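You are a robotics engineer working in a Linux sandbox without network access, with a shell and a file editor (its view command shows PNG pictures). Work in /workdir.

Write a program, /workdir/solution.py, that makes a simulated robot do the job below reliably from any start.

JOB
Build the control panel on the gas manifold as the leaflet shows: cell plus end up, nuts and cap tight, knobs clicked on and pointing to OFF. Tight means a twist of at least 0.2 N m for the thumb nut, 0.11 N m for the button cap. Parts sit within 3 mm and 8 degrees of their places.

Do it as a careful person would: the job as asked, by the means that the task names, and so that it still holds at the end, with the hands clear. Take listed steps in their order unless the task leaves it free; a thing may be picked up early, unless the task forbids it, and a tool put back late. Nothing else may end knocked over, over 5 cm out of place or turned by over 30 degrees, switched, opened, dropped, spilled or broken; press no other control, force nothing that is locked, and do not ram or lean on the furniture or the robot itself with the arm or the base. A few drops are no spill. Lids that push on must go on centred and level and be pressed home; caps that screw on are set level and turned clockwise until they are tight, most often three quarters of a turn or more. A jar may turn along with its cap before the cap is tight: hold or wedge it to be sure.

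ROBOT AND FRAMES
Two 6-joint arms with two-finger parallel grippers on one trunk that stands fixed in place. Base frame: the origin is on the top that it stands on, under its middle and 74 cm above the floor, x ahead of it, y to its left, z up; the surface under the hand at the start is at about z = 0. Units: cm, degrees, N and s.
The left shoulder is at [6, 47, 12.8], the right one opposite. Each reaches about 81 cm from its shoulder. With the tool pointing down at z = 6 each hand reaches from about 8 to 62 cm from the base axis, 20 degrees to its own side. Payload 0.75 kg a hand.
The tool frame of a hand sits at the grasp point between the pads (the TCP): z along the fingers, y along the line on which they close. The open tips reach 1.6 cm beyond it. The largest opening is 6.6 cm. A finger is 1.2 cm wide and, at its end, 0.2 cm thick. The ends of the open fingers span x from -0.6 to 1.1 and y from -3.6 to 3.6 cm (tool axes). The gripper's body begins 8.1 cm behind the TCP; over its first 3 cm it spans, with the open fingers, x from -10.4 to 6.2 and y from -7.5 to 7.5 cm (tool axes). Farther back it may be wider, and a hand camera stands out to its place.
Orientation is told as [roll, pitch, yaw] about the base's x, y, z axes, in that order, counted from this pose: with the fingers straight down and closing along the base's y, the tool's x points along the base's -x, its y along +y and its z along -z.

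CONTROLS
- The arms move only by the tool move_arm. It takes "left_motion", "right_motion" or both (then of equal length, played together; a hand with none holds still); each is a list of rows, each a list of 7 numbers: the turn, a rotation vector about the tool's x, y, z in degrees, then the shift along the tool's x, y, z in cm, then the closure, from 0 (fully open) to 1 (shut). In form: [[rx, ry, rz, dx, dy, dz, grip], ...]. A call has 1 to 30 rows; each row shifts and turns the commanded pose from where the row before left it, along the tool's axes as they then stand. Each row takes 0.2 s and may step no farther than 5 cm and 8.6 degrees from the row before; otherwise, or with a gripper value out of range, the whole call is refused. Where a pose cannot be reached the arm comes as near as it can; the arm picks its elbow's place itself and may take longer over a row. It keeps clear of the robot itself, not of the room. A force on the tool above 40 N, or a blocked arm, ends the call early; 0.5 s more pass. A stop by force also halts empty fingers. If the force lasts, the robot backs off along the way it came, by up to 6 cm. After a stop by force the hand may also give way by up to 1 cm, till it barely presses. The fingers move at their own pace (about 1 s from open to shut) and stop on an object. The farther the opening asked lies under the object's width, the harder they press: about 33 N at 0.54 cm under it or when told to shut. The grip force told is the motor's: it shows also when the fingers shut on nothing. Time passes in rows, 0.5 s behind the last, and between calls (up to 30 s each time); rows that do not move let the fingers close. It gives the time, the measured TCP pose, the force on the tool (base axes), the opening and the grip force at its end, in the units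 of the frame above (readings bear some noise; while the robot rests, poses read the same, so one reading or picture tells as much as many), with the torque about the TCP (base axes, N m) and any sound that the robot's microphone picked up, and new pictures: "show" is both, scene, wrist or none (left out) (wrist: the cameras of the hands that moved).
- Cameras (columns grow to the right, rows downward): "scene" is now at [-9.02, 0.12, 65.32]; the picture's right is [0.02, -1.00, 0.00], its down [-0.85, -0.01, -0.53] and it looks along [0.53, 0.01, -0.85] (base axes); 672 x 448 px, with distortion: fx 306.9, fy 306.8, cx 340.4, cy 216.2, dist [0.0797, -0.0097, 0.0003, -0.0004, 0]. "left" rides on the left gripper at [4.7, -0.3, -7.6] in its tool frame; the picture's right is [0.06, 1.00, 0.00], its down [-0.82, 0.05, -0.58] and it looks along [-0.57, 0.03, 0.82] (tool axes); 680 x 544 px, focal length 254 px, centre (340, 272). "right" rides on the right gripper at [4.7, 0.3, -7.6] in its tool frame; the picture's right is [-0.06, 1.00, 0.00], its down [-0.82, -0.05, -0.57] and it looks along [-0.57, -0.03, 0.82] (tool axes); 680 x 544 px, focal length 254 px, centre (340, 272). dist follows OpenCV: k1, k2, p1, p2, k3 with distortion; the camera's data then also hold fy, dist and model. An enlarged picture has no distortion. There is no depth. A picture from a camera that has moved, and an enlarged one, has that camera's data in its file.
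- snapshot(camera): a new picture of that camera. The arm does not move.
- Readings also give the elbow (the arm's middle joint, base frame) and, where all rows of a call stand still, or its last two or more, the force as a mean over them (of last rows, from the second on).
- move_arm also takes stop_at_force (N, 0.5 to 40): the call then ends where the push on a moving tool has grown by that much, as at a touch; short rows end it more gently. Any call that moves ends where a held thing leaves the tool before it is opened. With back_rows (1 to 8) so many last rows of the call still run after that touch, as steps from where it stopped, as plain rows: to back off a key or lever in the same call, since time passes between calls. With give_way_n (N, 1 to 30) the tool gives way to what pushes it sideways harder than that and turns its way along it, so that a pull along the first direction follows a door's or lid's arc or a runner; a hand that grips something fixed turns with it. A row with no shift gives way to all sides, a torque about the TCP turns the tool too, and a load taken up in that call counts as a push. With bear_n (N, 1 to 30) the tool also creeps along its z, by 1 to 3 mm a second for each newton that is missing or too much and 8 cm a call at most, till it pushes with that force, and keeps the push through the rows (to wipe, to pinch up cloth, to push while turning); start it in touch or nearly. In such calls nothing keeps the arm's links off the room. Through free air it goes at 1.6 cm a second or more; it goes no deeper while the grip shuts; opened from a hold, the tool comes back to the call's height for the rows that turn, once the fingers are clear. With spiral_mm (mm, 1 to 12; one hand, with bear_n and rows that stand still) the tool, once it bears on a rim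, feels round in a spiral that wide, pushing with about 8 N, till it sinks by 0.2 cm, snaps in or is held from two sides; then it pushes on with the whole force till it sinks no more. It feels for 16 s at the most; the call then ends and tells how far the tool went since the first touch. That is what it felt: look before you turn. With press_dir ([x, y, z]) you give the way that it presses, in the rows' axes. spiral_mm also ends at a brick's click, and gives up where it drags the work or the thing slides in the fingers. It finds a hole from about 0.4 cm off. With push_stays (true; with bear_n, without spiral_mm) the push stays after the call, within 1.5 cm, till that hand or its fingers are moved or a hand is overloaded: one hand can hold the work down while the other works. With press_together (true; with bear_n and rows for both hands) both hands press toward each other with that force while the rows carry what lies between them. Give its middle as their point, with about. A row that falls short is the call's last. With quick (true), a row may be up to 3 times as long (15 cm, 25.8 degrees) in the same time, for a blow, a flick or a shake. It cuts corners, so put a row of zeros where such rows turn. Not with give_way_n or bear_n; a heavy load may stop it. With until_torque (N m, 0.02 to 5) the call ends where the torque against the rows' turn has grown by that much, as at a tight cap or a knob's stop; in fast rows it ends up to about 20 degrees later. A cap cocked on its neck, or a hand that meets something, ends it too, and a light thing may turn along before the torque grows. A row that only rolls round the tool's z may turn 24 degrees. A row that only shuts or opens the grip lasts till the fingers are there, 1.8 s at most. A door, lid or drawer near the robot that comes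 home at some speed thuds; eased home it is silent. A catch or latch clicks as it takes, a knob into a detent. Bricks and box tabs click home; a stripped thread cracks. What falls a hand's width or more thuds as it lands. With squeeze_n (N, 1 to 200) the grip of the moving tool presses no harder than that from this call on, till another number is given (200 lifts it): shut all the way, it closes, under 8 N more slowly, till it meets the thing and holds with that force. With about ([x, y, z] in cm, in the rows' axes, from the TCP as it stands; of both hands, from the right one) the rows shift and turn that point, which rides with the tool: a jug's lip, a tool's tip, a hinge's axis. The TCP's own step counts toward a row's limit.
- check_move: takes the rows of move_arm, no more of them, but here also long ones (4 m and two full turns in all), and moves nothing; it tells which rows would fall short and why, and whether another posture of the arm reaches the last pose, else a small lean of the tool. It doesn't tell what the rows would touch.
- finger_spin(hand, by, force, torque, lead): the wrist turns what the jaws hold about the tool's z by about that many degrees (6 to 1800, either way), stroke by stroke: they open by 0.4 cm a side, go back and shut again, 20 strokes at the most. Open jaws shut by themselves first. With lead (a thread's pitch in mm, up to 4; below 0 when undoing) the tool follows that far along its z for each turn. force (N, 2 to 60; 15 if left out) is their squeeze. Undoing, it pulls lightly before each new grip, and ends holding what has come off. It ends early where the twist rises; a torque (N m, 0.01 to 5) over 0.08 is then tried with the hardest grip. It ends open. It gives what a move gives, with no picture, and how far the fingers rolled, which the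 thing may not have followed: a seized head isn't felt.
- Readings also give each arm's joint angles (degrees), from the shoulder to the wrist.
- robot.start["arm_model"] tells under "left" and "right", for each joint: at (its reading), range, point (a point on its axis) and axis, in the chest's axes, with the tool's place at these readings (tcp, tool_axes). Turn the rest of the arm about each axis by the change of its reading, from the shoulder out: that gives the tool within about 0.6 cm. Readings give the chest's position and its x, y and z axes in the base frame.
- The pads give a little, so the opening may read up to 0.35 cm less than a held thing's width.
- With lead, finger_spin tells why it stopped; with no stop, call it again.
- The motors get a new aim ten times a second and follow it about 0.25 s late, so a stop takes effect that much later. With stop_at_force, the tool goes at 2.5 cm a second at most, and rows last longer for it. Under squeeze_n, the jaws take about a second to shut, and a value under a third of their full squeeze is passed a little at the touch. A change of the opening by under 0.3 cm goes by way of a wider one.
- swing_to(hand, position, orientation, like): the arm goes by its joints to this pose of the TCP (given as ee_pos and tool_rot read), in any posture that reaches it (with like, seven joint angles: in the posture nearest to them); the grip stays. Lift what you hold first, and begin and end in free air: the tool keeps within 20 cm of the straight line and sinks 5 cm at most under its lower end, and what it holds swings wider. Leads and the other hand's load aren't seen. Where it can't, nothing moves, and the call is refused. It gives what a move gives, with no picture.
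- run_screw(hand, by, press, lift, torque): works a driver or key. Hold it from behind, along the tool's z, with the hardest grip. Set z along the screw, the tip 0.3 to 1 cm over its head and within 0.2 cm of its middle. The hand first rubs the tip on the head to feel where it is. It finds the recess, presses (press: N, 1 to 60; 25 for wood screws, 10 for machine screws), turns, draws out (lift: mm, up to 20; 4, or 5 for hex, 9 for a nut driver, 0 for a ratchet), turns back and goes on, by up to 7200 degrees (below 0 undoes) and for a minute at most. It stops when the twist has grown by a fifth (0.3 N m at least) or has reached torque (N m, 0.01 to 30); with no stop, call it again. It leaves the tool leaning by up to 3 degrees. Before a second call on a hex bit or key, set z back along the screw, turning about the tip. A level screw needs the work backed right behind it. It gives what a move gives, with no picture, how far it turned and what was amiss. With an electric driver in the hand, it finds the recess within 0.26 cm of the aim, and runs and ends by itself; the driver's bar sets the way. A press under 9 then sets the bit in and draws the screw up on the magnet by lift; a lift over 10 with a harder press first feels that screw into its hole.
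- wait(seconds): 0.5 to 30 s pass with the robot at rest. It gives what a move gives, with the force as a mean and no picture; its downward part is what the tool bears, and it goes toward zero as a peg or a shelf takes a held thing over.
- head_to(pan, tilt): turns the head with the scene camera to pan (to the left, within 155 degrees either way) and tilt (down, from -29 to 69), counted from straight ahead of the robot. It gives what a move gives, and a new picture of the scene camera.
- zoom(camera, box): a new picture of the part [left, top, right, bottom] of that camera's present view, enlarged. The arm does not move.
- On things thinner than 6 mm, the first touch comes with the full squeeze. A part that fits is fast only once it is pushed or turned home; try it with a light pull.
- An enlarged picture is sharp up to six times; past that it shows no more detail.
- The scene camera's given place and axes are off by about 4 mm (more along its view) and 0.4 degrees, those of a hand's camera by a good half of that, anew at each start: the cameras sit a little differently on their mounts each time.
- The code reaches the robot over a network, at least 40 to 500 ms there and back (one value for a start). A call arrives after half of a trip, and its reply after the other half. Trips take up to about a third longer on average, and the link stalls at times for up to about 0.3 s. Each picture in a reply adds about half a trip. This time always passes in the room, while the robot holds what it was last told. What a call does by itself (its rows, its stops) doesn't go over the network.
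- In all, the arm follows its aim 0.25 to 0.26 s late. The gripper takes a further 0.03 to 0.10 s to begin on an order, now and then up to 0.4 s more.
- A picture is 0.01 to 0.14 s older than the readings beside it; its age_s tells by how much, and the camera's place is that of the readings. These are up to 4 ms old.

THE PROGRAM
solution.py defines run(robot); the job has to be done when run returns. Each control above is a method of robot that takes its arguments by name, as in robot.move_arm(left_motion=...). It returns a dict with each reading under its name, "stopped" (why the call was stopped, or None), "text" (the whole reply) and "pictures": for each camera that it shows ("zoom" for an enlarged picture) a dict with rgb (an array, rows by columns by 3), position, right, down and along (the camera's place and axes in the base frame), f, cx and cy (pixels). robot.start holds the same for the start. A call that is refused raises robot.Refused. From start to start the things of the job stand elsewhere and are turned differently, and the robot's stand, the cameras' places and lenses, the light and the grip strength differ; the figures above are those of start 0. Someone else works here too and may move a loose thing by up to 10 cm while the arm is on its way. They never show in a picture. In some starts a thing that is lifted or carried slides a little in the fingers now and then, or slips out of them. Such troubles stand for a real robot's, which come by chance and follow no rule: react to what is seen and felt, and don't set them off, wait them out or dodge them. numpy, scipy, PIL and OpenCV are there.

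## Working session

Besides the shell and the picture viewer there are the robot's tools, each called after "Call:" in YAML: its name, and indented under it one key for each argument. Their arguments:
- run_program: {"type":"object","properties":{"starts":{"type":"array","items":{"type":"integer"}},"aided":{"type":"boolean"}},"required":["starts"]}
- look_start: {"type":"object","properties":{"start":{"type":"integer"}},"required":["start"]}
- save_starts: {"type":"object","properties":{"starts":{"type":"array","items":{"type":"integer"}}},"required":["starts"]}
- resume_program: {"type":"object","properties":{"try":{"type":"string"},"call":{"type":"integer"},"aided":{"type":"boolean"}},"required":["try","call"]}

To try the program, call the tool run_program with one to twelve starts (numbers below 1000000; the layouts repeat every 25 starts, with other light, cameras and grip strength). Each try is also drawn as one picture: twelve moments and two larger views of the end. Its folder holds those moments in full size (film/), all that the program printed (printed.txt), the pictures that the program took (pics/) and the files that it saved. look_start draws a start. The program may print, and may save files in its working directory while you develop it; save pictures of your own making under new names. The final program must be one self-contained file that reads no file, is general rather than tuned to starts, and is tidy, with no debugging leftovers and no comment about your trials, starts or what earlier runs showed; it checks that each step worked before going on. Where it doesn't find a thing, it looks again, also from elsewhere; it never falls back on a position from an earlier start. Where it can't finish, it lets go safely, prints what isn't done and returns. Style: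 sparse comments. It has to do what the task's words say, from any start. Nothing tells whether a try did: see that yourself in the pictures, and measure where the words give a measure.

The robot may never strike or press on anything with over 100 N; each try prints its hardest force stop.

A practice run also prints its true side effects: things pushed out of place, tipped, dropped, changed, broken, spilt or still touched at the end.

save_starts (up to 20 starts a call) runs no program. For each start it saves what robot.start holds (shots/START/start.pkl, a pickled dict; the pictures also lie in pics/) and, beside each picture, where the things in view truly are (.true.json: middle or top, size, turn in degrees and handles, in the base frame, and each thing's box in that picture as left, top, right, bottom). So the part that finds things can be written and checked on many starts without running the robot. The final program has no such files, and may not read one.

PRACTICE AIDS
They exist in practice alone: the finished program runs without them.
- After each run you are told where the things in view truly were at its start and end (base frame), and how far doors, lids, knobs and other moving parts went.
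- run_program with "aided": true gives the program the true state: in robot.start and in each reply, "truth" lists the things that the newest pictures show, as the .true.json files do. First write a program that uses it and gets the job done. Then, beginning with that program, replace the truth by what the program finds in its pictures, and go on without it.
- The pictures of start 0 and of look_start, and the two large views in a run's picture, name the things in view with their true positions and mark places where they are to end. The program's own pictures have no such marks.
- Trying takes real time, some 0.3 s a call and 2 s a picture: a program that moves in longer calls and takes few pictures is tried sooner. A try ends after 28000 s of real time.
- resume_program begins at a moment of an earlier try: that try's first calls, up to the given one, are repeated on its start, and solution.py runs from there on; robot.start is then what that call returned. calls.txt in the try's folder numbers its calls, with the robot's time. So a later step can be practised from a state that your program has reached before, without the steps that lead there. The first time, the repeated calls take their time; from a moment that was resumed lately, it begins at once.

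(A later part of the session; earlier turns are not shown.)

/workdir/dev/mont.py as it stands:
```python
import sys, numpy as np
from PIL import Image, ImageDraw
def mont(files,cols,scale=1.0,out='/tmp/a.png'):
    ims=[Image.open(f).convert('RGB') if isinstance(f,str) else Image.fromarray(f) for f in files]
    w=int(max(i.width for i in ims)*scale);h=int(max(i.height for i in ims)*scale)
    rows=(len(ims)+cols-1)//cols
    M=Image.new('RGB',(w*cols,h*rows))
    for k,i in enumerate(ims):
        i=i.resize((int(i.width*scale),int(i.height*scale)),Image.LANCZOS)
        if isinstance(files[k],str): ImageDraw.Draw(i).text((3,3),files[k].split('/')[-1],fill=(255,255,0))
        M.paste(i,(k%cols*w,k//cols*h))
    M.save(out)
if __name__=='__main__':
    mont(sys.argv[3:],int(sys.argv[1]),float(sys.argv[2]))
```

```bash
cd /workdir/dev; cat p71_find.py
```

```text
# ---------------------------------------------------------------- finding things

ON_TABLE = [1, 1, 0.01, 0.01, 0.01, 15]


def agreement(view, kind, T):
    """How well the part's colour fills its outline and ends there, from -1 to 1."""
    inside = view.silhouette(kind.body, T)
    reach = 2 * int(0.3 * view.scale_at(T[:3, 3])) + 3
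    around = cv2.dilate(inside, np.ones((reach, reach), np.uint8)) > inside
    colour, clear = view.colours()[kind.colour], (view.blind | view.silhouette(kind.trim, T)) == 0
    v, u = (index[::7] for index in np.nonzero(clear & (inside > 0)))
    if len(u) < 4:
        return 0.0
    front = norm(apply(T, kind.middle) - view.eye) - min(kind.radius, kind.height / 2)
    inside = colour[v, u][~view.hidden(view.eye + front * view.ray(np.c_[u, v]))]
    around = colour[clear & around & ~view.known()]
    return inside.sum() / max(len(inside), len(u) / 3) - around.sum() / (len(around) + 20)


def read_pointer(view, T):
    """The knob's pose, turned to where its white line is."""
    a, r = np.meshgrid(np.radians(np.arange(360)), np.linspace(0.45, 1.35, 10), indexing='ij')
    P = np.stack([r * np.cos(a), r * np.sin(a), np.full(a.shape, KNOB.height)], -1)
    light = cv2.remap(view.tones, view.project(apply(T, P)).astype(np.float32), None, cv2.INTER_LINEAR)[..., 0]
    light = ndimage.gaussian_filter1d(light.mean(1), 4, mode='wrap')
    return T @ flat_pose(0, 0, 0, light.argmax()) if light.max() > 1.5 * np.median(light) else T


def settle(view, kind, T, spread, reach=0.45, prior=None):
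    """Fits a part near T; reach is in cm."""
    scale = view.scale_at(T[:3, 3])
    if kind is KNOB:
        T = read_pointer(view, refine([view], KNOB.body, T, spread, max(3, reach * scale), 5 / scale, prior).T)
        reach, prior = reach / 2, None if prior is None else pose(prior[:3, 3], swing(T[:3, 2], prior[:3, 2]) @ T[:3, :3])
    return refine([view], kind.shape, T, spread, max(3, reach * scale), np.clip(5 / scale, 0.08, 0.25),
                  prior, max(1.5, kind.ribs * scale))


def identify(view, kind, guesses, span, spread=ON_TABLE):
    """The best fit of a part among guesses of its pose, each of which may be `span` off."""
    scale = view.scale_at(guesses[0][:3, 3])
    blur = float(np.clip(round(0.3 * scale), 3, 12))
    step = 0.6 * blur / scale
    leads = []
    for T in guesses:
        poses = grid(T, [span, span, 0, 0, 0, 0], [step, step, 1, 1, 1, 1])
        scores = edge_scores(view, kind.shape, poses, blur, max(0.3, kind.radius / 20))
        leads.append((scores.max(), poses[scores.argmax()]))
    leads = sorted(leads, key=lambda lead: -lead[0])[:16]
    leads = sorted(leads, key=lambda lead: -lead[0] * (0.3 + agreement(view, kind, lead[1])))[:5]
    fits = [settle(view, kind, T, spread) for _, T in leads]
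    return max((Thing(kind, f.T, f.share + agreement(view, kind, f.T) - 0.2 * (f.T[2, 2] < 0.9)) for f in fits),
               key=lambda thing: thing.score)


def resting_poses(kind, x, y):
    return [flat_pose(x, y, 0, yaw) @ rest for rest in kind.rests
            for yaw in (range(0, 360, 15) if kind is VALVE or abs(rest[2, 2]) < 0.9 else [0])]


def seeds(view, kind):
    """Places on the table where the picture shows a patch of the part's colour and size."""
    cell = 0.3
    P = np.stack(np.meshgrid(np.arange(-4, 76, cell), np.arange(-66, 62, cell),
                             [min(kind.height / 2, 1.6)], indexing='ij'), -1)[:, :, 0]
    uv = view.project(P)
    colour = view.colours()[kind.colour] * ~view.known()
    colour = cv2.remap(colour, uv.astype(np.float32), None, cv2.INTER_LINEAR)
    size = min(kind.radius, 1.3 if kind is VALVE else 9) / cell
    patch = cv2.GaussianBlur(colour, (0, 0), 0.6 * size) - cv2.GaussianBlur(colour, (0, 0), 1.8 * size)
    peaks = (patch == ndimage.maximum_filter(patch, int(2.2 * size) | 1)) & (patch > 0.09)
    return P[peaks & view.shows(uv, 6)]


def find_parts(views, kinds):
    """All parts of these kinds that lie on the table in the views, the clearest first."""
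    places = [(kind, p) for view in views for kind in kinds for p in seeds(view, kind)]
    things, tried = [], []
    for kind, p in places:
        if any(kind is other and norm(p - q) < 1.2 for other, q in tried):
            continue
        tried.append((kind, p))
        view = max(views, key=lambda v: np.min([v.project(p), v.size - v.project(p)]))
        things.append(identify(view, kind, resting_poses(kind, *p[:2]), 1.5))
    found = []
    for thing in sorted(things, key=lambda thing: -thing.score):
        if thing.score > 1.1 and all(norm(thing.middle - other.middle) > 2.4 for other in found):
            found.append(thing)
    return found


def patches(view, kind):
    """The pixels at the middle of the largest unexplained patches of the part's colour and size."""
    mask = ndimage.binary_opening((view.colours()[kind.colour] > 0.5) & ~view.known(), iterations=2)
    _, _, stats, centres = cv2.connectedComponentsWithStats(mask.astype(np.uint8))
    sizes = [area / (view.scale_at(view.on_level(uv, 2)) ** 2) for area, uv in zip(stats[:, 4], centres)]
    full = 3 * kind.radius * max(kind.radius, kind.height / 2)
    return [centres[i] for i in np.argsort(sizes)[::-1] if i and 0.1 * full < sizes[i] < 2 * full][:3]


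def attitudes(spins):
    """Rotations about 15 degrees apart, with so many spins about z for each direction of z."""
    k = np.arange(180)
    angles = [(137.5 * i, np.degrees(np.arccos(1 - i / 89.5)), 360 * j / spins) for i in k for j in range(spins)]
    return Rotation.from_euler('ZYZ', angles, degrees=True).as_matrix()


def best_shift(views, kind, T, spans, step):
    """The best match of the part's edges in all views among shifts of T, with its score."""
    poses = grid(T, [*spans, 0, 0, 0], [step] * 6)
    blur = float(np.clip(round(step * views[0].scale_at(T[:3, 3])), 3, 12))
    scores = sum(edge_scores(view, kind.shape, poses, blur, max(0.3, kind.radius / 12)) for view in views)
    return scores.max(), poses[scores.argmax()]


def coloured(views, kind, P, blur):
    """How surely all views show the part's colour at the points; blur is in cm."""
    sigma = blur * views[0].scale_at(P.reshape(-1, 3).mean(0))
    masks = [cv2.GaussianBlur(view.colours()[kind.colour] * (view.blind == 0), (0, 0), sigma) for view in views]
    return np.prod([view.sample(mask, P) + 0.05 for view, mask in zip(views, masks)], 0)


def rough_poses(views, kind, near):
    """Scored guesses of a part's pose near a point."""
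    if kind is FASCIA:
        leads = [best_shift(views, kind, flat_pose(*near[:2], 3.5, yaw), [7, 7, 3.6], 0.5) for yaw in range(-30, 31, 3)]
        return leads + [(score, T @ flat_pose(0, 0, 0, 180)) for score, T in leads]
    body = kind.body.cloud(0.35)
    body, core, middle = body - body.mean(0), body.mean(0), flat_pose(*near[:2], 4.5)
    P = grid(middle, [4.5, 4.5, 4, 0, 0, 0], [0.25] * 6)[:, :3, 3]
    unknown = np.mean([view.sample(~view.known(), P) for view in views], 0)
    centres = [P[(coloured(views, kind, P, 0.6 * min(kind.radius, 1.5)) * (0.5 + unknown)).argmax()]]
    if kind is RING:
        centres.append(apply(best_shift(views, kind, middle, [4.5] * 3, 0.3)[1], core))
    turns, leads = attitudes(24 if kind is VALVE else 1), []
    for centre in centres:
        filled = coloured(views, kind, centre + body @ turns.transpose(0, 2, 1), 0.2) @ (body ** 2).sum(1)
        leads += [best_shift(views, kind, pose(centre - R @ core, R), [0.61] * 3, 0.3) for R in turns[np.argsort(-filled)[:180]]]
    return leads


def find_anyhow(views, kind, near, places):
    """A part that lies in any way near a point, or sits in one of the places, from views of several sides."""
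    scale, things = views[0].scale_at(near), []
    leads = [(T, False) for _, T in sorted(rough_poses(views, kind, near), key=lambda lead: -lead[0])[:16]]
    for T, placed in leads + [(shifted(T, height * Z), True) for T in places for height in (0, 0.5, 1)]:
        fit = refine(views, kind.body if kind is KNOB else kind.shape, T, [0.3] * 3 + [3] * 3 if placed else [1] * 3 + [15] * 3,
                     max(8, 0.45 * scale), 0.15, finest=max(1.5, 0.08 * scale))
        thing = Thing(kind, read_pointer(views[0], fit.T) if kind is KNOB else fit.T, studied=True)
        if fit.share > 0.55 and thing.floor > -0.5:
            colour = 0.4 if placed and kind is CELL else np.mean([agreement(view, kind, fit.T) for view in views])
            thing.score = fit.share + colour + 0.1 * placed
        things.append(thing)
    return max(things, key=lambda thing: thing.score)


def find_fixed(view, shape, T, spans):
    guess = search(view, shape, grid(T, [*spans[:2], 0, 0, 0, spans[2]], [0.5, 0.5, 1, 1, 1, 1.5]), 2.5, 0.8)[0]
    return refine([view], shape, guess, [2, 2, 0.01, 0.01, 0.01, 3], reach=3)


def find_fascia(whole, tiles):
    poses = np.concatenate([grid(flat_pose(24, 0, 0, yaw), [20, 24, 0, 0, 0, 0], [0.6, 0.6, 1, 1, 1, 1])
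                            for yaw in range(-45, 46, 2)])
    fits, tried = [], []
    for T in search(whole, FASCIA.body, poses, 2.5, 1.5, best=600):
        if len(tried) < 8 and all(norm(gap(T, other) / (1, 1.5, 1, 1, 1, 4)) > 1 for other in tried):
            tried.append(T)
            fits += [refine(tiles, FASCIA.shape, T @ flat_pose(0, 0, 0, yaw), ON_TABLE, reach=10) for yaw in (0, 180)]
    return max((Thing(FASCIA, fit.T, fit.share + agreement(whole, FASCIA, fit.T)) for fit in fits), key=lambda thing: thing.score)
```

```bash
cd /workdir/runs; for s in 500 501 502 505 508 509 511 513 517 520 522 524; do echo == $s; grep -E "DROP|TROUBLE|PLAN|GAVE|locate|fitted|FAILED|call.*limit" 040_start$s/log.txt | sed -E 's/ +/ /g; s/np.float64//; s/array//; s/the commanded pose.*//; s/-> None//; s/width//' | uniq -f2 | awk '/DROP/{on=1} on' | grep -v "test drop" | sed -E 's/^ ?[0-9.]+ //' | cut -c1-100 | tr '\n' ';' | cut -c1-2300; echo; done
```

```text
== 500
DROP thumb nut 15 27 [ 41.3 -17.7 11.81];#018 locate thumb nut 1.91 [ 42.78 -17.23 6.13] [0. 0.03 1. ] 5.26;PLAN thumb nut right [ 42.78 -17.23 6.13] 1.0   2.5 lean 2;#030 fitted thumb nut 0.99 [-0.01 -0.09 0.16 0.23 -0.06 -0. ];PLAN cell right [ 53.23 -39.54 2.5 ] 1.0   1.42 lean 0;DROP cell 13 19 [ 41.31 -11.89 14.7 ];#034 locate cell 1.32 [ 40.3 -12.99 4.57] [-0. 0.02 1. ] 2.05;PLAN button cap right [ 59.84 -36.51 1.17] 1.0 -> (([21.9, -0.1, 0. ]), (1.0))  3.15 lean 8;DROP button cap 8 34 [ 42.81 -30.08 10.29];PLAN button cap right [ 61.68 -31.65 1.17] 1.0 -> (([21.9, -0.1, 0. ]), (1.0))  3.15 lean 15;PLAN button cap right [21.94 -0.16 1.12] 1.0   3.15 lean 0;#055 fitted button cap 0.91 [-0. -0.03 -0. -0.09 -0.36 0. ];

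== 501
DROP thumb nut 14 24 [ 26.85 -20.44 10.76];#020 locate thumb nut 1.92 [ 25.2 -23.4 2.17] [-0. -0.02 1. ] 1.31;PLAN thumb nut right [ 13.19 -11.16 0.85] 1.0   2.5 lean 0;#031 fitted thumb nut 0.99 [-0. -0.05 0.15 -0.06 -0.32 0. ];PLAN cell left [46.15 8.38 2.5 ] 1.0 -> (([17.9, -0.9, 0. ]), (1.0))  1.42 lean 7;DROP cell 9 21 [26.69 1.89 13.47];#036 locate cell 0.0 [21.66 4.93 1.97] [-0.19 0.06 0.98] -0.6;#039 locate cell 1.92 [32.88 3.86 6.07] [-1. -0.04 -0.01] 5.36;PLAN cell right [32.88 3.86 6.07] -0.0 -> (([ 25.7, -13.7, 0. ]), (1.0))  1.42 lean 45;PLAN cell right [ 25.61 -13.61 2.41] 1.0   1.42 lean 0;#055 fitted cell 0.83 [-0.04 -0. 0.2 0.78 -0.3 -0. ];PLAN button cap right [ 26.01 -40.64 1.17] 1.0   3.15 lean 0;DROP button cap 8 30 [ 27.88 -32.47 12.61];PLAN button cap right [ 19.74 -36.89 1.17] 1.0   3.15 lean 0;PLAN button cap right [ 19.45 -36.97 1.21] -1.0 -> (([25.1 , 20.73, 1.55]), (0.0))  3.15 lean 45;PLAN button cap right [ 19.94 -36.89 1.09] -1.0 -> (([25.1 , 20.73, 1.55]), (0.0))  3.15 lean 45;PLAN button cap right [ 20.32 -36.77 1.01] -1.0 -> (([ 23.88, -12.31, 1.55]), (0.0))  3.15 lean 38;PLAN button cap right [ 24.93 -12.26 1.4 ] -0.0 -> (([ 24.9, -12.9, 0. ]), (1.0))  3.15 lean 40;PLAN button cap right [ 24.31 -12.35 0.88] 1.0   3.15 lean 0;#089 fitted button cap 0.92 [-0.07 0.01 0.07 0.16 0.22 -0. ];

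== 502
DROP thumb nut 20 30 [ 24.61 -22.01 10.74];#021 locate thumb nut 1.93 [ 29.91 -39.76 0.79] [0.01 0.01 1. ] -0.08;#024 locate thumb nut 1.95 [ 25.41 -21.95 2.22] [ 0.01 -0.01 1. ] 1.36;PLAN thumb nut right [ 25.41 -21.95 2.22] 1.0   2.5 lean 1;#035 fitted thumb nut 0.99 [-0.16 -0.05 0.25 -0.41 -0.88 -0. ];PLAN cell right [ 32.6 -28.61 2.5 ] 1.0   1.42 lean 0;DROP cell 11 16 [30.99 -7.23 14.84];#039 locate cell 1.42 [30.32 -8.71 4.36] [0.02 0.01 1. ] 1.83;PLAN button cap right [ 37.46 -14.62 1.18] 1.0   3.15 lean 0;TROUBLE the button cap is not where it was ;PLAN button cap right [ 43.94 -14.67 1.17] 1.0   3.15 lean 0;DROP button cap 5 21 [ 40.35 -13.1 12.83];PLAN button cap right [ 43.97 -14.74 1.17] 1.0   3.15 lean 0;#058 fitted button cap 0.93 [-0.06 0.04 0.11 0.32 -0.51 -0. ];

== 505
DROP thumb nut 14 33 [ 31. -16.81 10.88];#014 locate thumb nut 1.93 [ 33.97 -13.76 6.2 ] [0.01 0.03 1. ] 5.33;PLAN thumb nut right [ 33.97 -13.76 6.2 ] 1.0   2.5 lean 2;#026 fitted thumb nut 0.99 [-0.01 -0.12 0.19 -0.02 -0.41 -0. ];PLAN cell left [44.3 4.38 2.5 ] 1.0 -> (([21.9, -0.1, 0. ]), (1.0))  1.42 lean 8;DROP cell 10 19 [23.04 0.26 13.29];PLAN cell right [25.64 1.85 0.69] 0.0 -> (([ 25.5, -22.1, 0. ]), (1.0))  1.42 lean 45;PLAN cell right [ 25.45 -22.04 2.47] 1.0   1.42 lean 0;#044 fitted cell 0.82 [ 0.02 -0.01 0.36 0.47 -0.75 0. ];PLAN button cap right [ 24.93 -46.3 1.17] 1.0   3.15 lean 0;DROP button cap 17 30 [ 30.16 -26.46 12.36];#048 locate button cap 1.89 [ 35.58 -31.61 1.08] [ 0.01 -0.01 -1. ] -0.07;PLAN button cap right [ 35.58 -31.61 1.08] -1.0 -> (([ 24.69, -22.12, 2.32]), (-1.0))  3.15 lean 1;PLAN button cap right [ 24.6 -22.07 1.06] -1.0 -> (([ 24.7 , -23.27, 1.55]), (0.0))  3.15 lean 45;PLAN button cap left [ 24.34 -22.21 1.44] -0.0 -> (([21.9, -0.1, 0. ]), (1.0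))  3.15 lean 45;PLAN button cap right [21.8 -0.34 1.16] 1.0   3.15 lean 0;#075 fitted button cap 0.92 [-0. -0.07 0.08 0.31 -0.07 -0. ];

== 508
DROP thumb nut 8 46 [ 51.95 -25.34 7.49];PLAN thumb nut right [ 60.63 -32.26 0.85] 1.0 -> (([23.9, -2.3, 0. ]), (1.0))  2.5 lean 23;PLAN thumb nut left [23.91 -2.37 0.87] 1.0   2.5 lean 0;#027 fitted thumb nut 0.99 [-0.05 -0.02 0.41 -0.02 0.24 -0. ];PLAN cell right [ 36.43 -41.68 2.5 ] 1.0   1.42 lean 0;DROP cell 17 25 [ 37.41 -14.35 14.42];#031 locate cell 1.2 [ 39.52 -13.21 4.4 ] [-0.02 0.02 1. ] 1.86;PLAN button cap right [ 42.95 -34.82 1.17] 1.0   3.15 lean 0;DROP button cap 15 30 [ 39.66 -21.45 12.49];#038 locate button cap 1.74 [ 40.58 -24.57 0.96] [ 0. -0. 1.] -0.21;PLAN button cap right [ 40.58 -24.57 0.96] 1.0   3.15 lean 0;TROUBLE the button cap has missed its thread ;TROUBLE setting down stopped in row 5 (right hand): the held thing left the tool; ;#049 locate button cap 1.88 [ 39.5 -13.16 7.1 ] [-0.01 0.01 1. ] 5.91;PLAN button cap right [ 39.5 -13.16 7.1 ] 1.0   3.15 lean 1;#057 fitted button cap 0.92 [ 0.08 -0. 0.04 0.44 0.05 -0. ];

== 509
DROP thumb nut 12 22 [ 36.29 -16.2 10.94];#013 locate thumb nut 1.89 [ 34.05 -14.84 0.79] [ 0. -0.01 1. ] -0.07;PLAN thumb nut left [28.42 -1.56 0.85] 1.0   2.5 lean 0;#026 fitted thumb nut 1.0 [-0.09 -0. 0.42 0.07 0.3 -0. ];PLAN cell right [ 49.9 -16.87 2.5 ] 1.0   1.42 lean 0;#035 fitted cell 0.76 [ 0.03 -0.01 0.29 0.49 -0.22 -0. ];PLAN button cap right [ 42.62 -43.9 1.18] 1.0   3.15 lean 0;DROP button cap 17 29 [ 39.37 -20.82 12.51];#039 locate button cap 0.0 [ 41.39 -25.96 5.23] [-1. -0. 0.08] 3.59;PLAN button cap right [ 46.34 -30.43 1.13] -1.0 -> (([ 26.1 , -12.12, 1.55]), (0.0))  3.15 lean 45;PLAN button cap right [ 46.39 -29.82 1.24] 1.0   3.15 lean 0;PLAN button cap right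 [ 46.37 -29.73 1.12] -1.0 -> (([22.92, -0.69, 1.55]), (0.0))  3.15 lean 37;PLAN button cap left [22. -0.1 1.37] -0.0 -> (([ 26.1, -13.3, 0. ]), (1.0))  3.15 lean 45;PLAN button cap right [ 25.81 -13.26 1.1 ] 1.0   3.15 lean 0;#063 fitted button cap 0.91 [-0.03 -0.12 0.02 0.35 -0.31 0. ];

== 511
DROP thumb nut 18 42 [ 30.83 -21.02 10.79];PLAN thumb nut right [ 33.48 -39.05 0.85] 1.0   2.5 lean 0;#022 fitted thumb nut 0.97 [-0.18 -0.03 0.24 0.01 -0.18 -0. ];PLAN cell right [ 7.79 -28.93 2.5 ] 1.0   1.42 lean 0;DROP cell 14 22 [33.27 -9.21 14.59];#026 locate cell 1.27 [35.57 -8.06 4.38] [-0. 0.03 1. ] 1.85;PLAN button cap right [ 16.64 -29.35 1.17] 1.0   3.15 lean 0;DROP button cap 6 29 [ 19.84 -25.71 12.43];PLAN button cap right [ 17.28 -26.98 1.17] 1.0   3.15 lean 0;#042 fitted button cap 0.91 [-0.07 -0.14 0.04 0.18 -0.13 -0. ];

== 513
DROP thumb nut 14 40 [ 27.97 -11.69 10.9 ];PLAN thumb nut right [ 59.15 -33.66 0.85] 1.0   2.5 lean 0;#027 fitted thumb nut 0.98 [ 0.06 -0.16 0.26 0.05 -0.19 0. ];PLAN cell right [ 49.71 -23.89 2.5 ] 1.0   1.42 lean 0;#036 fitted cell 0.83 [ 0.02 -0.01 0.28 -0.01 -0.56 0. ];PLAN button cap right [ 42.89 -33.5 1.17] 1.0   3.15 lean 0;DROP button cap 5 26 [ 42.2 -31.5 12.69];PLAN button cap right [ 56.71 -38.89 1.17] 1.0   3.15 lean 0;PLAN button cap right [ 56.42 -38.83 1.05] -1.0 -> (([21.9 , -0.1 , 2.31]), (-1.0))  3.15 lean 8;PLAN button cap left [21.85 -0.18 0.82] -1.0 -> (([25.49, 22.52, 1.55]), (0.0))  3.15 lean 45;PLAN button cap left [25.25 21.55 1.05] 0.0 -> (([21.9, -0.1, 0. ]), (1.0))  3.15 lean 45;PLAN button cap right [21.55 0. 1.18] 1.0   3.15 lean 0;#065 fitted button cap 0.92 [ 0.06 -0.08 0.04 0.34 0.21 -0. ];

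== 517
DROP thumb nut 15 46 [ 27.99 -11.69 9.91];PLAN thumb nut right [ 28.04 -11.77 0.85] 1.0   2.5 lean 0;#028 fitted thumb nut 0.99 [-0.08 -0.04 0.19 0.17 0.25 -0. ];PLAN cell right [31.75 -6.35 2.5 ] 1.0   1.42 lean 0;DROP cell 7 13 [ 41.85 -12.31 14.93];#032 locate cell 1.34 [ 40.71 -13.42 4.55] [ 0. -0. 1.] 2.03;PLAN button cap right [ 42.66 -43.09 1.18] 1.0   3.15 lean 0;DROP button cap 14 29 [ 40.11 -25.5 12.68];PLAN button cap right [ 42.45 -27.38 1.55] -0.0 -> (([19.5, -1.7, 0. ]), (1.0))  3.15 lean 40;PLAN button cap right [19.97 -1.92 0.83] 1.0   3.15 lean 0;TROUBLE the button cap has missed its thread ; call 475 move_arm {} {'stopped': 'stopped in row 5 (right hand): the force on the tool passed its l;TROUBLE setting down stopped in row 5 (right hand): the force on the tool passed its limit at 47 N (; call 477 move_arm {} {'stopped': 'stopped in row 3 (right hand): the force on the tool passed its l;#052 locate button cap 1.9 [ 40.7 -13.41 6.96] [-0. 0.01 1. ] 5.77;PLAN button cap right [ 40.7 -13.41 6.96] 1.0   3.15 lean 0;#060 fitted button cap 0.95 [-0.01 -0. -0.04 0.48 -0.21 -0. ];

== 520
DROP thumb nut 10 25 [ 31.55 -17.09 10.72];PLAN thumb nut right [ 44.52 -44.44 0.85] 1.0   2.5 lean 0;#022 fitted thumb nut 0.99 [-0.05 -0.08 0.22 -0.09 0.03 -0. ];PLAN cell right [ 12.52 -18.7 2.5 ] 1.0   1.42 lean 0;DROP cell 6 19 [ 24.85 -15.84 14.69];PLAN cell right [ 16.08 -18.14 0.69] 0.0 -> (([21.7, 0.3, 0. ]), (1.0))  1.42 lean 37;PLAN cell right [21.63 0.35 2.45] 1.0   1.42 lean 0;#040 fitted cell 0.82 [ 0. 0.06 0.26 0.62 -0.19 -0. ];PLAN button cap right [ 46.42 -21.09 1.18] 1.0   3.15 lean 0;DROP button cap 12 34 [ 43.43 -17.6 12.57];#044 locate button cap 0.0 [ 48.84 -12.38 2.95] [-0.47 -0.04 -0.88] 1.53;PLAN button cap right [ 49.46 -12.22 1.55] -0.0 -> (([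 23.7, -18.1, 0. ]), (1.0))  3.15 lean 40;PLAN button cap right [ 23.18 -17.41 0.92] 1.0   3.15 lean 0;#061 fitted button cap 0.92 [-0.02 -0.03 0.04 0.41 -0.36 -0. ];

== 522
DROP thumb nut 8 24 [ 44.73 -16.19 12.17];#024 locate thumb nut 1.82 [ 44.63 -13.24 0.8 ] [-0.01 -0.01 -1. ] -0.03;PLAN thumb nut right [ 44.63 -13.24 0.8 ] -1.0 -> (([ 25.5 , -17.91, 1.68]), (-1.0))  2.5 lean 16;PLAN thumb nut right [ 25.46 -17.94 0.49] 1.0   2.5 lean 0;TROUBLE the thumb nut has missed its thread ;PLAN thumb nut right [ 13.56 -34.9 0.85] 1.0 -> (([ 19.3, -21.7, 0. ]), (1.0))  2.5 lean 23;PLAN thumb nut right [ 19.31 -21.71 0.89] 1.0   2.5 lean 0;#056 fitted thumb nut 0.99 [-0.06 -0.04 0.35 -0.16 0.11 0. ];PLAN cell right [49.88 -0.33 2.5 ] 1.0 -> (([21.9, -0.1, 0. ]), (1.0))  1.42 lean 22;DROP cell 14 20 [21.67 -0.53 10.07];PLAN cell right [22.48 -1.12 0.69] 0.0 -> (([ 19.9, -21.9, 0. ]), (1.0))  1.42 lean 45;PLAN cell right [ 19.94 -21.88 2.35] 1.0   1.42 lean 0;#074 fitted cell 0.79 [ 0.01 0.01 0.24 0.57 -0.32 -0. ];PLAN button cap right [ 31.41 -41.24 1.17] 1.0   3.15 lean 0;DROP button cap 14 33 [ 34.4 -27.65 12.53];#079 locate button cap 1.87 [ 33.77 -31.41 2.38] [0. 0.01 1. ] 1.19;PLAN button cap right [ 33.77 -31.41 2.38] 1.0   3.15 lean 1;#090 fitted button cap 0.91 [ 0.05 -0.15 0.06 0.35 0.26 -0. ];

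== 524
DROP thumb nut 15 35 [ 30.71 -24.51 10.89];PLAN thumb nut right [ 45.93 -33.21 0.85] 1.0   2.5 lean 0;TROUBLE the thumb nut does not get tight ;#027 locate thumb nut 2.0 [ 40.39 -18.26 6.28] [-0. -0.02 1. ] 5.42;PLAN thumb nut right [ 40.39 -18.26 6.28] 1.0   2.5 lean 1;#035 fitted thumb nut 0.98 [-0.08 -0.05 0.29 -0.02 -0.54 -0. ];PLAN cell right [ 33.42 -39.62 2.5 ] 1.0   1.42 lean 0;DROP cell 13 24 [ 31.95 -18.2 14.44];PLAN cell right [ 23.27 -29.48 0.69] -0.0 -> (([24.08, -1.33, 0.69]), (-0.0))  5.0 lean 23;PLAN cell left [21.85 0.04 0.58] -0.0 -> (([ 27.9, -17.9, 0. ]), (1.0))  1.42 lean 45;PLAN cell right [ 28.25 -18.05 2.8 ] 1.0   1.42 lean 0;#058 fitted cell 0.82 [ 0.03 -0.01 0.21 0.32 -0.53 0. ];PLAN button cap right [ 20.95 -32.14 1.17] 1.0   3.15 lean 0;DROP button cap 20 25 [ 38.08 -12.35 12. ];#062 locate button cap 0.0 [ 33.21 -13.95 7.88] [-0.93 0.09 0.35] 6.0;PLAN button cap right [ 26.86 -10.69 1.55] -0.0 -> (([ 27.7, -17.1, 0. ]), (1.0))  3.15 lean 45;PLAN button cap right [ 27.85 -17. 0.93] 1.0   3.15 lean 0;#079 fitted button cap 0.93 [-0.07 0.04 0.07 0.21 -0.29 -0. ];
```

```bash
cd /workdir/runs; python3 ../dev/mont.py 5 0.42 040_start500/n034.jpg 040_start500/n035.jpg 040_start500/n036.jpg 040_start502/n039.jpg 040_start502/n040.jpg 040_start508/n031.jpg 040_start508/n032.jpg 040_start511/n026.jpg 040_start517/n032.jpg 040_start517/n033.jpg; sed -n '/^class View/,/^class Fit/p' ../dev/p4_fit.py
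```

```text
class View:
    """A picture with its camera's pose; `blind` marks the pixels that the robot covers."""

    def __init__(self, picture, camera=None):
        rgb = picture['rgb']
        self.f, self.c = picture['f'], np.array([picture['cx'], picture['cy']])
        if 'dist' in picture:
            K = np.array([[self.f, 0, self.c[0]], [0, picture['fy'], self.c[1]], [0, 0, 1]])
            flat = np.array([[self.f, 0, self.c[0]], [0, self.f, self.c[1]], [0, 0, 1]])
            rgb = cv2.undistort(rgb, K, np.array(picture['dist'], float), None, flat)
        self.rgb = rgb
        self.size = np.array(rgb.shape[1::-1])
        self.camera = camera_of(picture) if camera is None else camera
        self.blind = np.zeros(rgb.shape[:2], np.uint8)
        self.cover, self.maps, self.mat = [], {}, None
        r, g, b = cv2.split(cv2.GaussianBlur(rgb.astype(np.float32), (0, 0), 0.7))
        self.tones = cv2.merge([(r + g + b) / 3, 1.6 * (r - g), 0.8 * (g - b)])

    @property
    def eye(self):
        return self.camera[:3, 3]

    def seen_from(self, frame):
        """The same view with its poses told in another frame."""
        view = copy.copy(self)
        view.camera, view.cover = inv(frame) @ self.camera, [(shape, inv(frame) @ T) for shape, T in self.cover]
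        return view

    def project(self, P):
        Q = apply(inv(self.camera), P)
        return Q[..., :2] / np.maximum(Q[..., 2:], 0.3) * self.f + self.c

    def ray(self, uv):
        uv = np.asarray(uv, float)
        return unit(np.concatenate([(uv - self.c) / self.f, np.ones_like(uv[..., :1])], -1)) @ self.camera[:3, :3].T

    def on_level(self, uv, z):
        d = self.ray(uv)
        return self.eye + d * (z - self.eye[2]) / np.minimum(d[..., 2:], -0.02)

    def scale_at(self, p):
        return self.f / max(apply(inv(self.camera), p)[2], 2.0)

    def shows(self, uv, margin=3):
        return ((uv >= margin) & (uv < self.size - 1 - margin)).all(-1)

    def edges(self, shape, T, step):
        """The shape's edge samples that this view shows, in the shape's frame."""
        P, D, w = shape.edges(apply(inv(T), self.eye), step)
        W = apply(T, P)
        keep = self.shows(self.project(W)) & (apply(inv(self.camera), W)[:, 2] > 2) & ~self.hidden(W)
        return P[keep], D[keep], w[keep]

    def add_cover(self, items):
        self.cover = self.cover + [(shape, T) for shape, T in items if self.shows(self.project(apply(T, shape.cloud(0.6)))).any()]
        self.maps.pop('known', None)

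    def hidden(self, P):
        return np.any([np.zeros(len(P), bool)]
                      + [shape.hides(apply(inv(T), P), apply(inv(T), self.eye)) for shape, T in self.cover], 0)

    def sample(self, image, P):
        """The image's values where the points appear, and zero outside it."""
        uv = self.project(P)
        u, v = np.moveaxis(np.clip(np.round(uv), 0, self.size - 1).astype(int), -1, 0)
        return image[v, u] * self.shows(uv)

    def normals(self, W, D):
        uv = self.project(W)
        along = unit(self.project(W + 0.02 * D) - uv)
        return uv, along[:, ::-1] * (1, -1)

    def nearest_edges(self, uv, normal, window):
        """The offset of the likeliest edge along each normal, and how clear it is (0 to 1)."""
        offsets = np.arange(-int(2 * window) - 3, int(2 * window) + 4)
        along = normal[:, ::-1] * (1, -1)
        tones = 0
        for side in (-1.5, 0, 1.5):
            at = ((uv + side * along)[:, None] + offsets[:, None] * normal[:, None]).astype(np.float32)
            tones = tones + cv2.remap(self.tones, at, None, cv2.INTER_LINEAR, borderMode=cv2.BORDER_REPLICATE) / 3
        slope = norm(tones[:, 2:] - tones[:, :-2], axis=-1)
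        before, here, after = slope[:, :-2], slope[:, 1:-1], slope[:, 2:]
        strength = here / (tones[:, 2:-2, 0] + 14)
        clear = strength ** 2 / (strength ** 2 + 0.012) * ((here >= before) & (here >= after))
        k = (clear * strength ** 0.3 * np.exp(-0.5 * (offsets[2:-2] / window) ** 2)).argmax(1)
        a, b, c, clear = (values[np.arange(len(k)), k] for values in (before, here, after, clear))
        return offsets[2:-2][k] + np.clip(0.5 * (a - c) / np.minimum(a - 2 * b + c, -1e-6), -0.5, 0.5), clear

    def silhouette(self, shape, T, step=0.4):
        mask = np.zeros(self.rgb.shape[:2], np.uint8)
        for P in shape.skins(step):
            cv2.fillConvexPoly(mask, cv2.convexHull((8 * self.project(apply(T, P))).astype(np.int32)), 1, shift=3)
        return mask

    def known(self):
        """Marks the pixels that show the robot or other known things."""
        if 'known' not in self.maps:
            masks = [self.silhouette(shape, T, 0.6) for shape, T in self.cover]
            self.maps['known'] = cv2.dilate(np.max([self.blind, *masks], 0), np.ones((3, 3), np.uint8)) > 0
        return self.maps['known']

    def colours(self):
        """Soft masks of the parts' colours, judged against the mat's."""
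        if 'colours' not in self.maps:
            r, g, b = cv2.split(np.log((cv2.GaussianBlur(self.rgb.astype(np.float32), (0, 0), 1) + 4) / self.mat))
            light, red, yellow = (r + g + b) / 3, r - g, g - b
            green = (np.abs(red) < 0.05) & (np.abs(yellow) < 0.06) & (light > -0.9)
            if green.mean() > 0.03:
                light -= np.percentile(light[green], 60)

            def over(x, level, width):
                return np.clip((x - level) / width + 0.5, 0, 1)

            plain = over(0.12, yellow, 0.1) * over(red, 0.1, 0.08) * over(0.5, red, 0.1)
            self.maps['colours'] = {
                'brass': over(yellow, 0.42, 0.12) * over(red, 0.15, 0.1), 'red': over(red, 0.7, 0.2) * over(0.3, yellow, 0.2),
                'blue': over(-yellow - red / 2, 0.36, 0.15), 'black': plain * over(-0.42, light, 0.25),
                'steel': plain * over(light, -0.7, 0.25) * over(0.02, yellow, 0.06)}
        return self.maps['colours']

    def edge_maps(self, blur):
        """Soft maps of where edges of eight directions lie."""
        if blur in self.maps:
            return self.maps[blur]
        tones = cv2.GaussianBlur(self.tones, (0, 0), max(0.6, blur / 3))
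        gain = max(1, blur / 3) / 4 / (tones[..., :1] + 14)
        gx, gy = (cv2.Sobel(tones, cv2.CV_32F, *d) * gain for d in ((1, 0), (0, 1)))
        size = np.sqrt((gx * gx + gy * gy).sum(-1)) + 1e-6
        maps = []
        for a in np.arange(8) * np.pi / 8:
            share = ((np.float32(np.cos(a)) * gx + np.float32(np.sin(a)) * gy) ** 2).sum(-1) / size ** 2
            strength = cv2.GaussianBlur(share ** 4 * size ** 2 / (size ** 2 + 0.012), (0, 0), blur / 2)
            maps.append(strength - cv2.blur(strength, (int(6 * blur) | 1,) * 2))
        self.maps[blur] = np.array(maps) * (self.blind == 0)
        return self.maps[blur]


def camera_of(picture):
    axes = np.array([picture['right'], picture['down'], picture['along']]).T
    return pose(picture['position'], Rotation.from_matrix(axes).as_matrix())


def mat_colour(picture):
    rgb = picture['rgb'].reshape(-1, 3).astype(np.float32) + 4
    green = rgb[:, 1] / np.sqrt(rgb[:, 0] * rgb[:, 2])
    return np.median(rgb[(green > np.percentile(green, 90)) & (rgb[:, 1] > 50)], 0)


class Fit:
```

View /tmp/a.png

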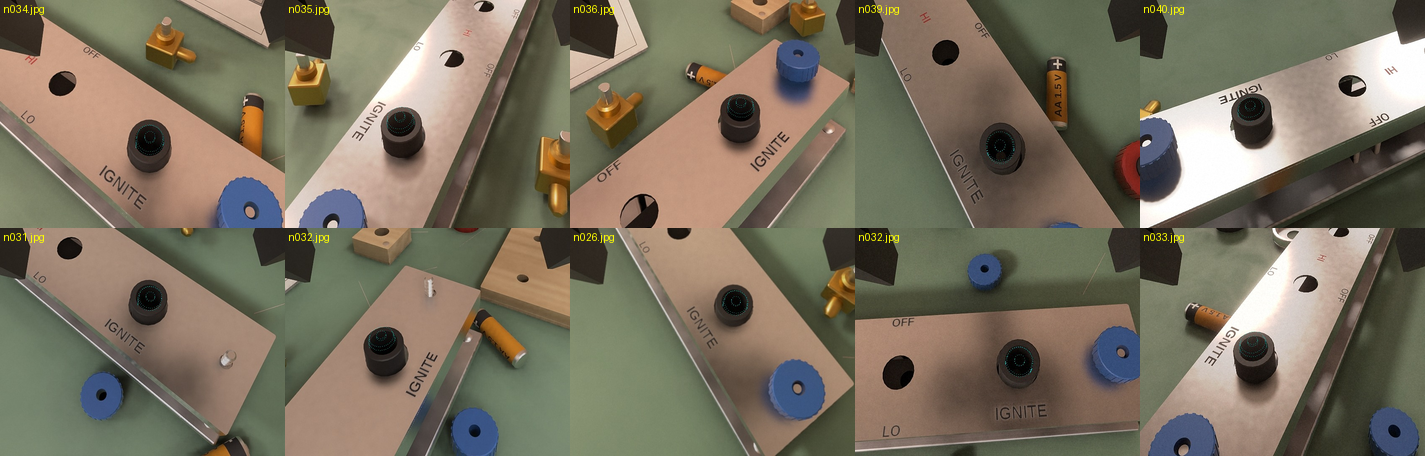

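```bash
cd /workdir/dev && cp solution_038.txt ../solution.py && wc -l *.py | tail -60 && cat p71_find.py
```

```text
    22 final.py
    44 fing.py
    47 fitdims.py
    46 fitparts.py
    30 kin.py
    51 kin2.py
    14 mont.py
    89 p1_geom.py
   207 p2_shapes.py
   149 p3_parts.py
   217 p4_fit.py
    57 p5_kin.py
   274 p6_arm.py
    55 p70_calib.py
   173 p71_find.py
   179 p8_plan.py
   379 p90_bench.py
   298 p95_job.py
     5 t1.py
     7 t10.py
    13 t11.py
    11 t12.py
     6 t13.py
    11 t14.py
    13 t15.py
    14 t16.py
    10 t17.py
    18 t18.py
    16 t19.py
    24 t2.py
    12 t20.py
    16 t21.py
    13 t22.py
    16 t23.py
    23 t24.py
    19 t25.py
    18 t26.py
     8 t27.py
     6 t28.py
    12 t29.py
    21 t3.py
    19 t30.py
    28 t31.py
    11 t32.py
     8 t4.py
    33 t40.py
    14 t41.py
    38 t42.py
     7 t43.py
     6 t44.py
    14 t45.py
     9 t46.py
    22 t47.py
     8 t5.py
     6 t6.py
    12 t7.py
    11 t8.py
    15 t9.py
    70 x0.py
  3508 total
# ---------------------------------------------------------------- finding things

ON_TABLE = [1, 1, 0.01, 0.01, 0.01, 15]


def agreement(view, kind, T):
    """How well the part's colour fills its outline and ends there, from -1 to 1."""
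    inside = view.silhouette(kind.body, T)
    reach = 2 * int(0.3 * view.scale_at(T[:3, 3])) + 3
    around = cv2.dilate(inside, np.ones((reach, reach), np.uint8)) > inside
    colour, clear = view.colours()[kind.colour], (view.blind | view.silhouette(kind.trim, T)) == 0
    v, u = (index[::7] for index in np.nonzero(clear & (inside > 0)))
    if len(u) < 4:
        return 0.0
    front = norm(apply(T, kind.middle) - view.eye) - min(kind.radius, kind.height / 2)
    inside = colour[v, u][~view.hidden(view.eye + front * view.ray(np.c_[u, v]))]
    around = colour[clear & around & ~view.known()]
    return inside.sum() / max(len(inside), len(u) / 3) - around.sum() / (len(around) + 20)


def read_pointer(view, T):
    """The knob's pose, turned to where its white line is."""
    a, r = np.meshgrid(np.radians(np.arange(360)), np.linspace(0.45, 1.35, 10), indexing='ij')
    P = np.stack([r * np.cos(a), r * np.sin(a), np.full(a.shape, KNOB.height)], -1)
    light = cv2.remap(view.tones, view.project(apply(T, P)).astype(np.float32), None, cv2.INTER_LINEAR)[..., 0]
    light = ndimage.gaussian_filter1d(light.mean(1), 4, mode='wrap')
    return T @ flat_pose(0, 0, 0, light.argmax()) if light.max() > 1.5 * np.median(light) else T


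def settle(view, kind, T, spread, reach=0.45, prior=None):
    """Fits a part near T; reach is in cm."""
    scale = view.scale_at(T[:3, 3])
    if kind is KNOB:
        T = read_pointer(view, refine([view], KNOB.body, T, spread, max(3, reach * scale), 5 / scale, prior).T)
        reach, prior = reach / 2, None if prior is None else pose(prior[:3, 3], swing(T[:3, 2], prior[:3, 2]) @ T[:3, :3])
    return refine([view], kind.shape, T, spread, max(3, reach * scale), np.clip(5 / scale, 0.08, 0.25),
                  prior, max(1.5, kind.ribs * scale))


def identify(view, kind, guesses, span, spread=ON_TABLE):
    """The best fit of a part among guesses of its pose, each of which may be `span` off."""
    scale = view.scale_at(guesses[0][:3, 3])
    blur = float(np.clip(round(0.3 * scale), 3, 12))
    step = 0.6 * blur / scale
    leads = []
    for T in guesses:
        poses = grid(T, [span, span, 0, 0, 0, 0], [step, step, 1, 1, 1, 1])
        scores = edge_scores(view, kind.shape, poses, blur, max(0.3, kind.radius / 20))
        leads.append((scores.max(), poses[scores.argmax()]))
    leads = sorted(leads, key=lambda lead: -lead[0])[:16]
    leads = sorted(leads, key=lambda lead: -lead[0] * (0.3 + agreement(view, kind, lead[1])))[:5]
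    fits = [settle(view, kind, T, spread) for _, T in leads]
    return max((Thing(kind, f.T, f.share + agreement(view, kind, f.T) - 0.2 * (f.T[2, 2] < 0.9)) for f in fits),
               key=lambda thing: thing.score)


def resting_poses(kind, x, y):
    return [flat_pose(x, y, 0, yaw) @ rest for rest in kind.rests
            for yaw in (range(0, 360, 15) if kind is VALVE or abs(rest[2, 2]) < 0.9 else [0])]


def seeds(view, kind):
    """Places on the table where the picture shows a patch of the part's colour and size."""
    cell = 0.3
    P = np.stack(np.meshgrid(np.arange(-4, 76, cell), np.arange(-66, 62, cell),
                             [min(kind.height / 2, 1.6)], indexing='ij'), -1)[:, :, 0]
    uv = view.project(P)
    colour = view.colours()[kind.colour] * ~view.known()
    colour = cv2.remap(colour, uv.astype(np.float32), None, cv2.INTER_LINEAR)
    size = min(kind.radius, 1.3 if kind is VALVE else 9) / cell
    patch = cv2.GaussianBlur(colour, (0, 0), 0.6 * size) - cv2.GaussianBlur(colour, (0, 0), 1.8 * size)
    peaks = (patch == ndimage.maximum_filter(patch, int(2.2 * size) | 1)) & (patch > 0.09)
    return P[peaks & view.shows(uv, 6)]


def find_parts(views, kinds):
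    """All parts of these kinds that lie on the table in the views, the clearest first."""
    places = [(kind, p) for view in views for kind in kinds for p in seeds(view, kind)]
    things, tried = [], []
    for kind, p in places:
        if any(kind is other and norm(p - q) < 1.2 for other, q in tried):
            continue
        tried.append((kind, p))
        view = max(views, key=lambda v: np.min([v.project(p), v.size - v.project(p)]))
        things.append(identify(view, kind, resting_poses(kind, *p[:2]), 1.5))
    found = []
    for thing in sorted(things, key=lambda thing: -thing.score):
        if thing.score > 1.1 and all(norm(thing.middle - other.middle) > 2.4 for other in found):
            found.append(thing)
    return found


def patches(view, kind):
    """The pixels at the middle of the largest unexplained patches of the part's colour and size."""
    mask = ndimage.binary_opening((view.colours()[kind.colour] > 0.5) & ~view.known(), iterations=2)
    _, _, stats, centres = cv2.connectedComponentsWithStats(mask.astype(np.uint8))
    sizes = [area / (view.scale_at(view.on_level(uv, 2)) ** 2) for area, uv in zip(stats[:, 4], centres)]
    full = 3 * kind.radius * max(kind.radius, kind.height / 2)
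    return [centres[i] for i in np.argsort(sizes)[::-1] if i and 0.1 * full < sizes[i] < 2 * full][:3]


def attitudes(spins):
    """Rotations about 15 degrees apart, with so many spins about z for each direction of z."""
    k = np.arange(180)
    angles = [(137.5 * i, np.degrees(np.arccos(1 - i / 89.5)), 360 * j / spins) for i in k for j in range(spins)]
    return Rotation.from_euler('ZYZ', angles, degrees=True).as_matrix()


def best_shift(views, kind, T, spans, step):
    """The best match of the part's edges in all views among shifts of T, with its score."""
    poses = grid(T, [*spans, 0, 0, 0], [step] * 6)
    blur = float(np.clip(round(step * views[0].scale_at(T[:3, 3])), 3, 12))
    scores = sum(edge_scores(view, kind.shape, poses, blur, max(0.3, kind.radius / 12)) for view in views)
    return scores.max(), poses[scores.argmax()]


def coloured(views, kind, P, blur):
    """How surely all views show the part's colour at the points; blur is in cm."""
    sigma = blur * views[0].scale_at(P.reshape(-1, 3).mean(0))
    masks = [cv2.GaussianBlur(view.colours()[kind.colour] * (view.blind == 0), (0, 0), sigma) for view in views]
    return np.prod([view.sample(mask, P) + 0.05 for view, mask in zip(views, masks)], 0)


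def rough_poses(views, kind, near):
    """Scored guesses of a part's pose near a point."""
    if kind is FASCIA:
        leads = [best_shift(views, kind, flat_pose(*near[:2], 3.5, yaw), [7, 7, 3.6], 0.5) for yaw in range(-30, 31, 3)]
        return leads + [(score, T @ flat_pose(0, 0, 0, 180)) for score, T in leads]
    body = kind.body.cloud(0.35)
    body, core, middle = body - body.mean(0), body.mean(0), flat_pose(*near[:2], 4.5)
    P = grid(middle, [4.5, 4.5, 4, 0, 0, 0], [0.25] * 6)[:, :3, 3]
    unknown = np.mean([view.sample(~view.known(), P) for view in views], 0)
    centres = [P[(coloured(views, kind, P, 0.6 * min(kind.radius, 1.5)) * (0.5 + unknown)).argmax()]]
    if kind is RING:
        centres.append(apply(best_shift(views, kind, middle, [4.5] * 3, 0.3)[1], core))
    turns, leads = attitudes(24 if kind is VALVE else 1), []
    for centre in centres:
        filled = coloured(views, kind, centre + body @ turns.transpose(0, 2, 1), 0.2) @ (body ** 2).sum(1)
        leads += [best_shift(views, kind, pose(centre - R @ core, R), [0.61] * 3, 0.3) for R in turns[np.argsort(-filled)[:180]]]
    return leads


def find_anyhow(views, kind, near, places):
    """A part that lies in any way near a point, or sits in one of the places, from views of several sides."""
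    scale, things = views[0].scale_at(near), []
    leads = [(T, False) for _, T in sorted(rough_poses(views, kind, near), key=lambda lead: -lead[0])[:16]]
    for T, placed in leads + [(shifted(T, height * Z), True) for T in places for height in (0, 0.5, 1)]:
        fit = refine(views, kind.body if kind is KNOB else kind.shape, T, [0.3] * 3 + [3] * 3 if placed else [1] * 3 + [15] * 3,
                     max(8, 0.45 * scale), 0.15, finest=max(1.5, 0.08 * scale))
        thing = Thing(kind, read_pointer(views[0], fit.T) if kind is KNOB else fit.T, studied=True)
        if fit.share > 0.55 and thing.floor > -0.5:
            colour = 0.4 if placed and kind is CELL else np.mean([agreement(view, kind, fit.T) for view in views])
            thing.score = fit.share + colour + 0.1 * placed
        things.append(thing)
    return max(things, key=lambda thing: thing.score)


def find_fixed(view, shape, T, spans):
    guess = search(view, shape, grid(T, [*spans[:2], 0, 0, 0, spans[2]], [0.5, 0.5, 1, 1, 1, 1.5]), 2.5, 0.8)[0]
    return refine([view], shape, guess, [2, 2, 0.01, 0.01, 0.01, 3], reach=3)


def find_fascia(whole, tiles):
    poses = np.concatenate([grid(flat_pose(24, 0, 0, yaw), [20, 24, 0, 0, 0, 0], [0.6, 0.6, 1, 1, 1, 1])
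                            for yaw in range(-45, 46, 2)])
    fits, tried = [], []
    for T in search(whole, FASCIA.body, poses, 2.5, 1.5, best=600):
        if len(tried) < 8 and all(norm(gap(T, other) / (1, 1.5, 1, 1, 1, 4)) > 1 for other in tried):
            tried.append(T)
            fits += [refine(tiles, FASCIA.shape, T @ flat_pose(0, 0, 0, yaw), ON_TABLE, reach=10) for yaw in (0, 180)]
    return max((Thing(FASCIA, fit.T, fit.share + agreement(whole, FASCIA, fit.T)) for fit in fits), key=lambda thing: thing.score)
```

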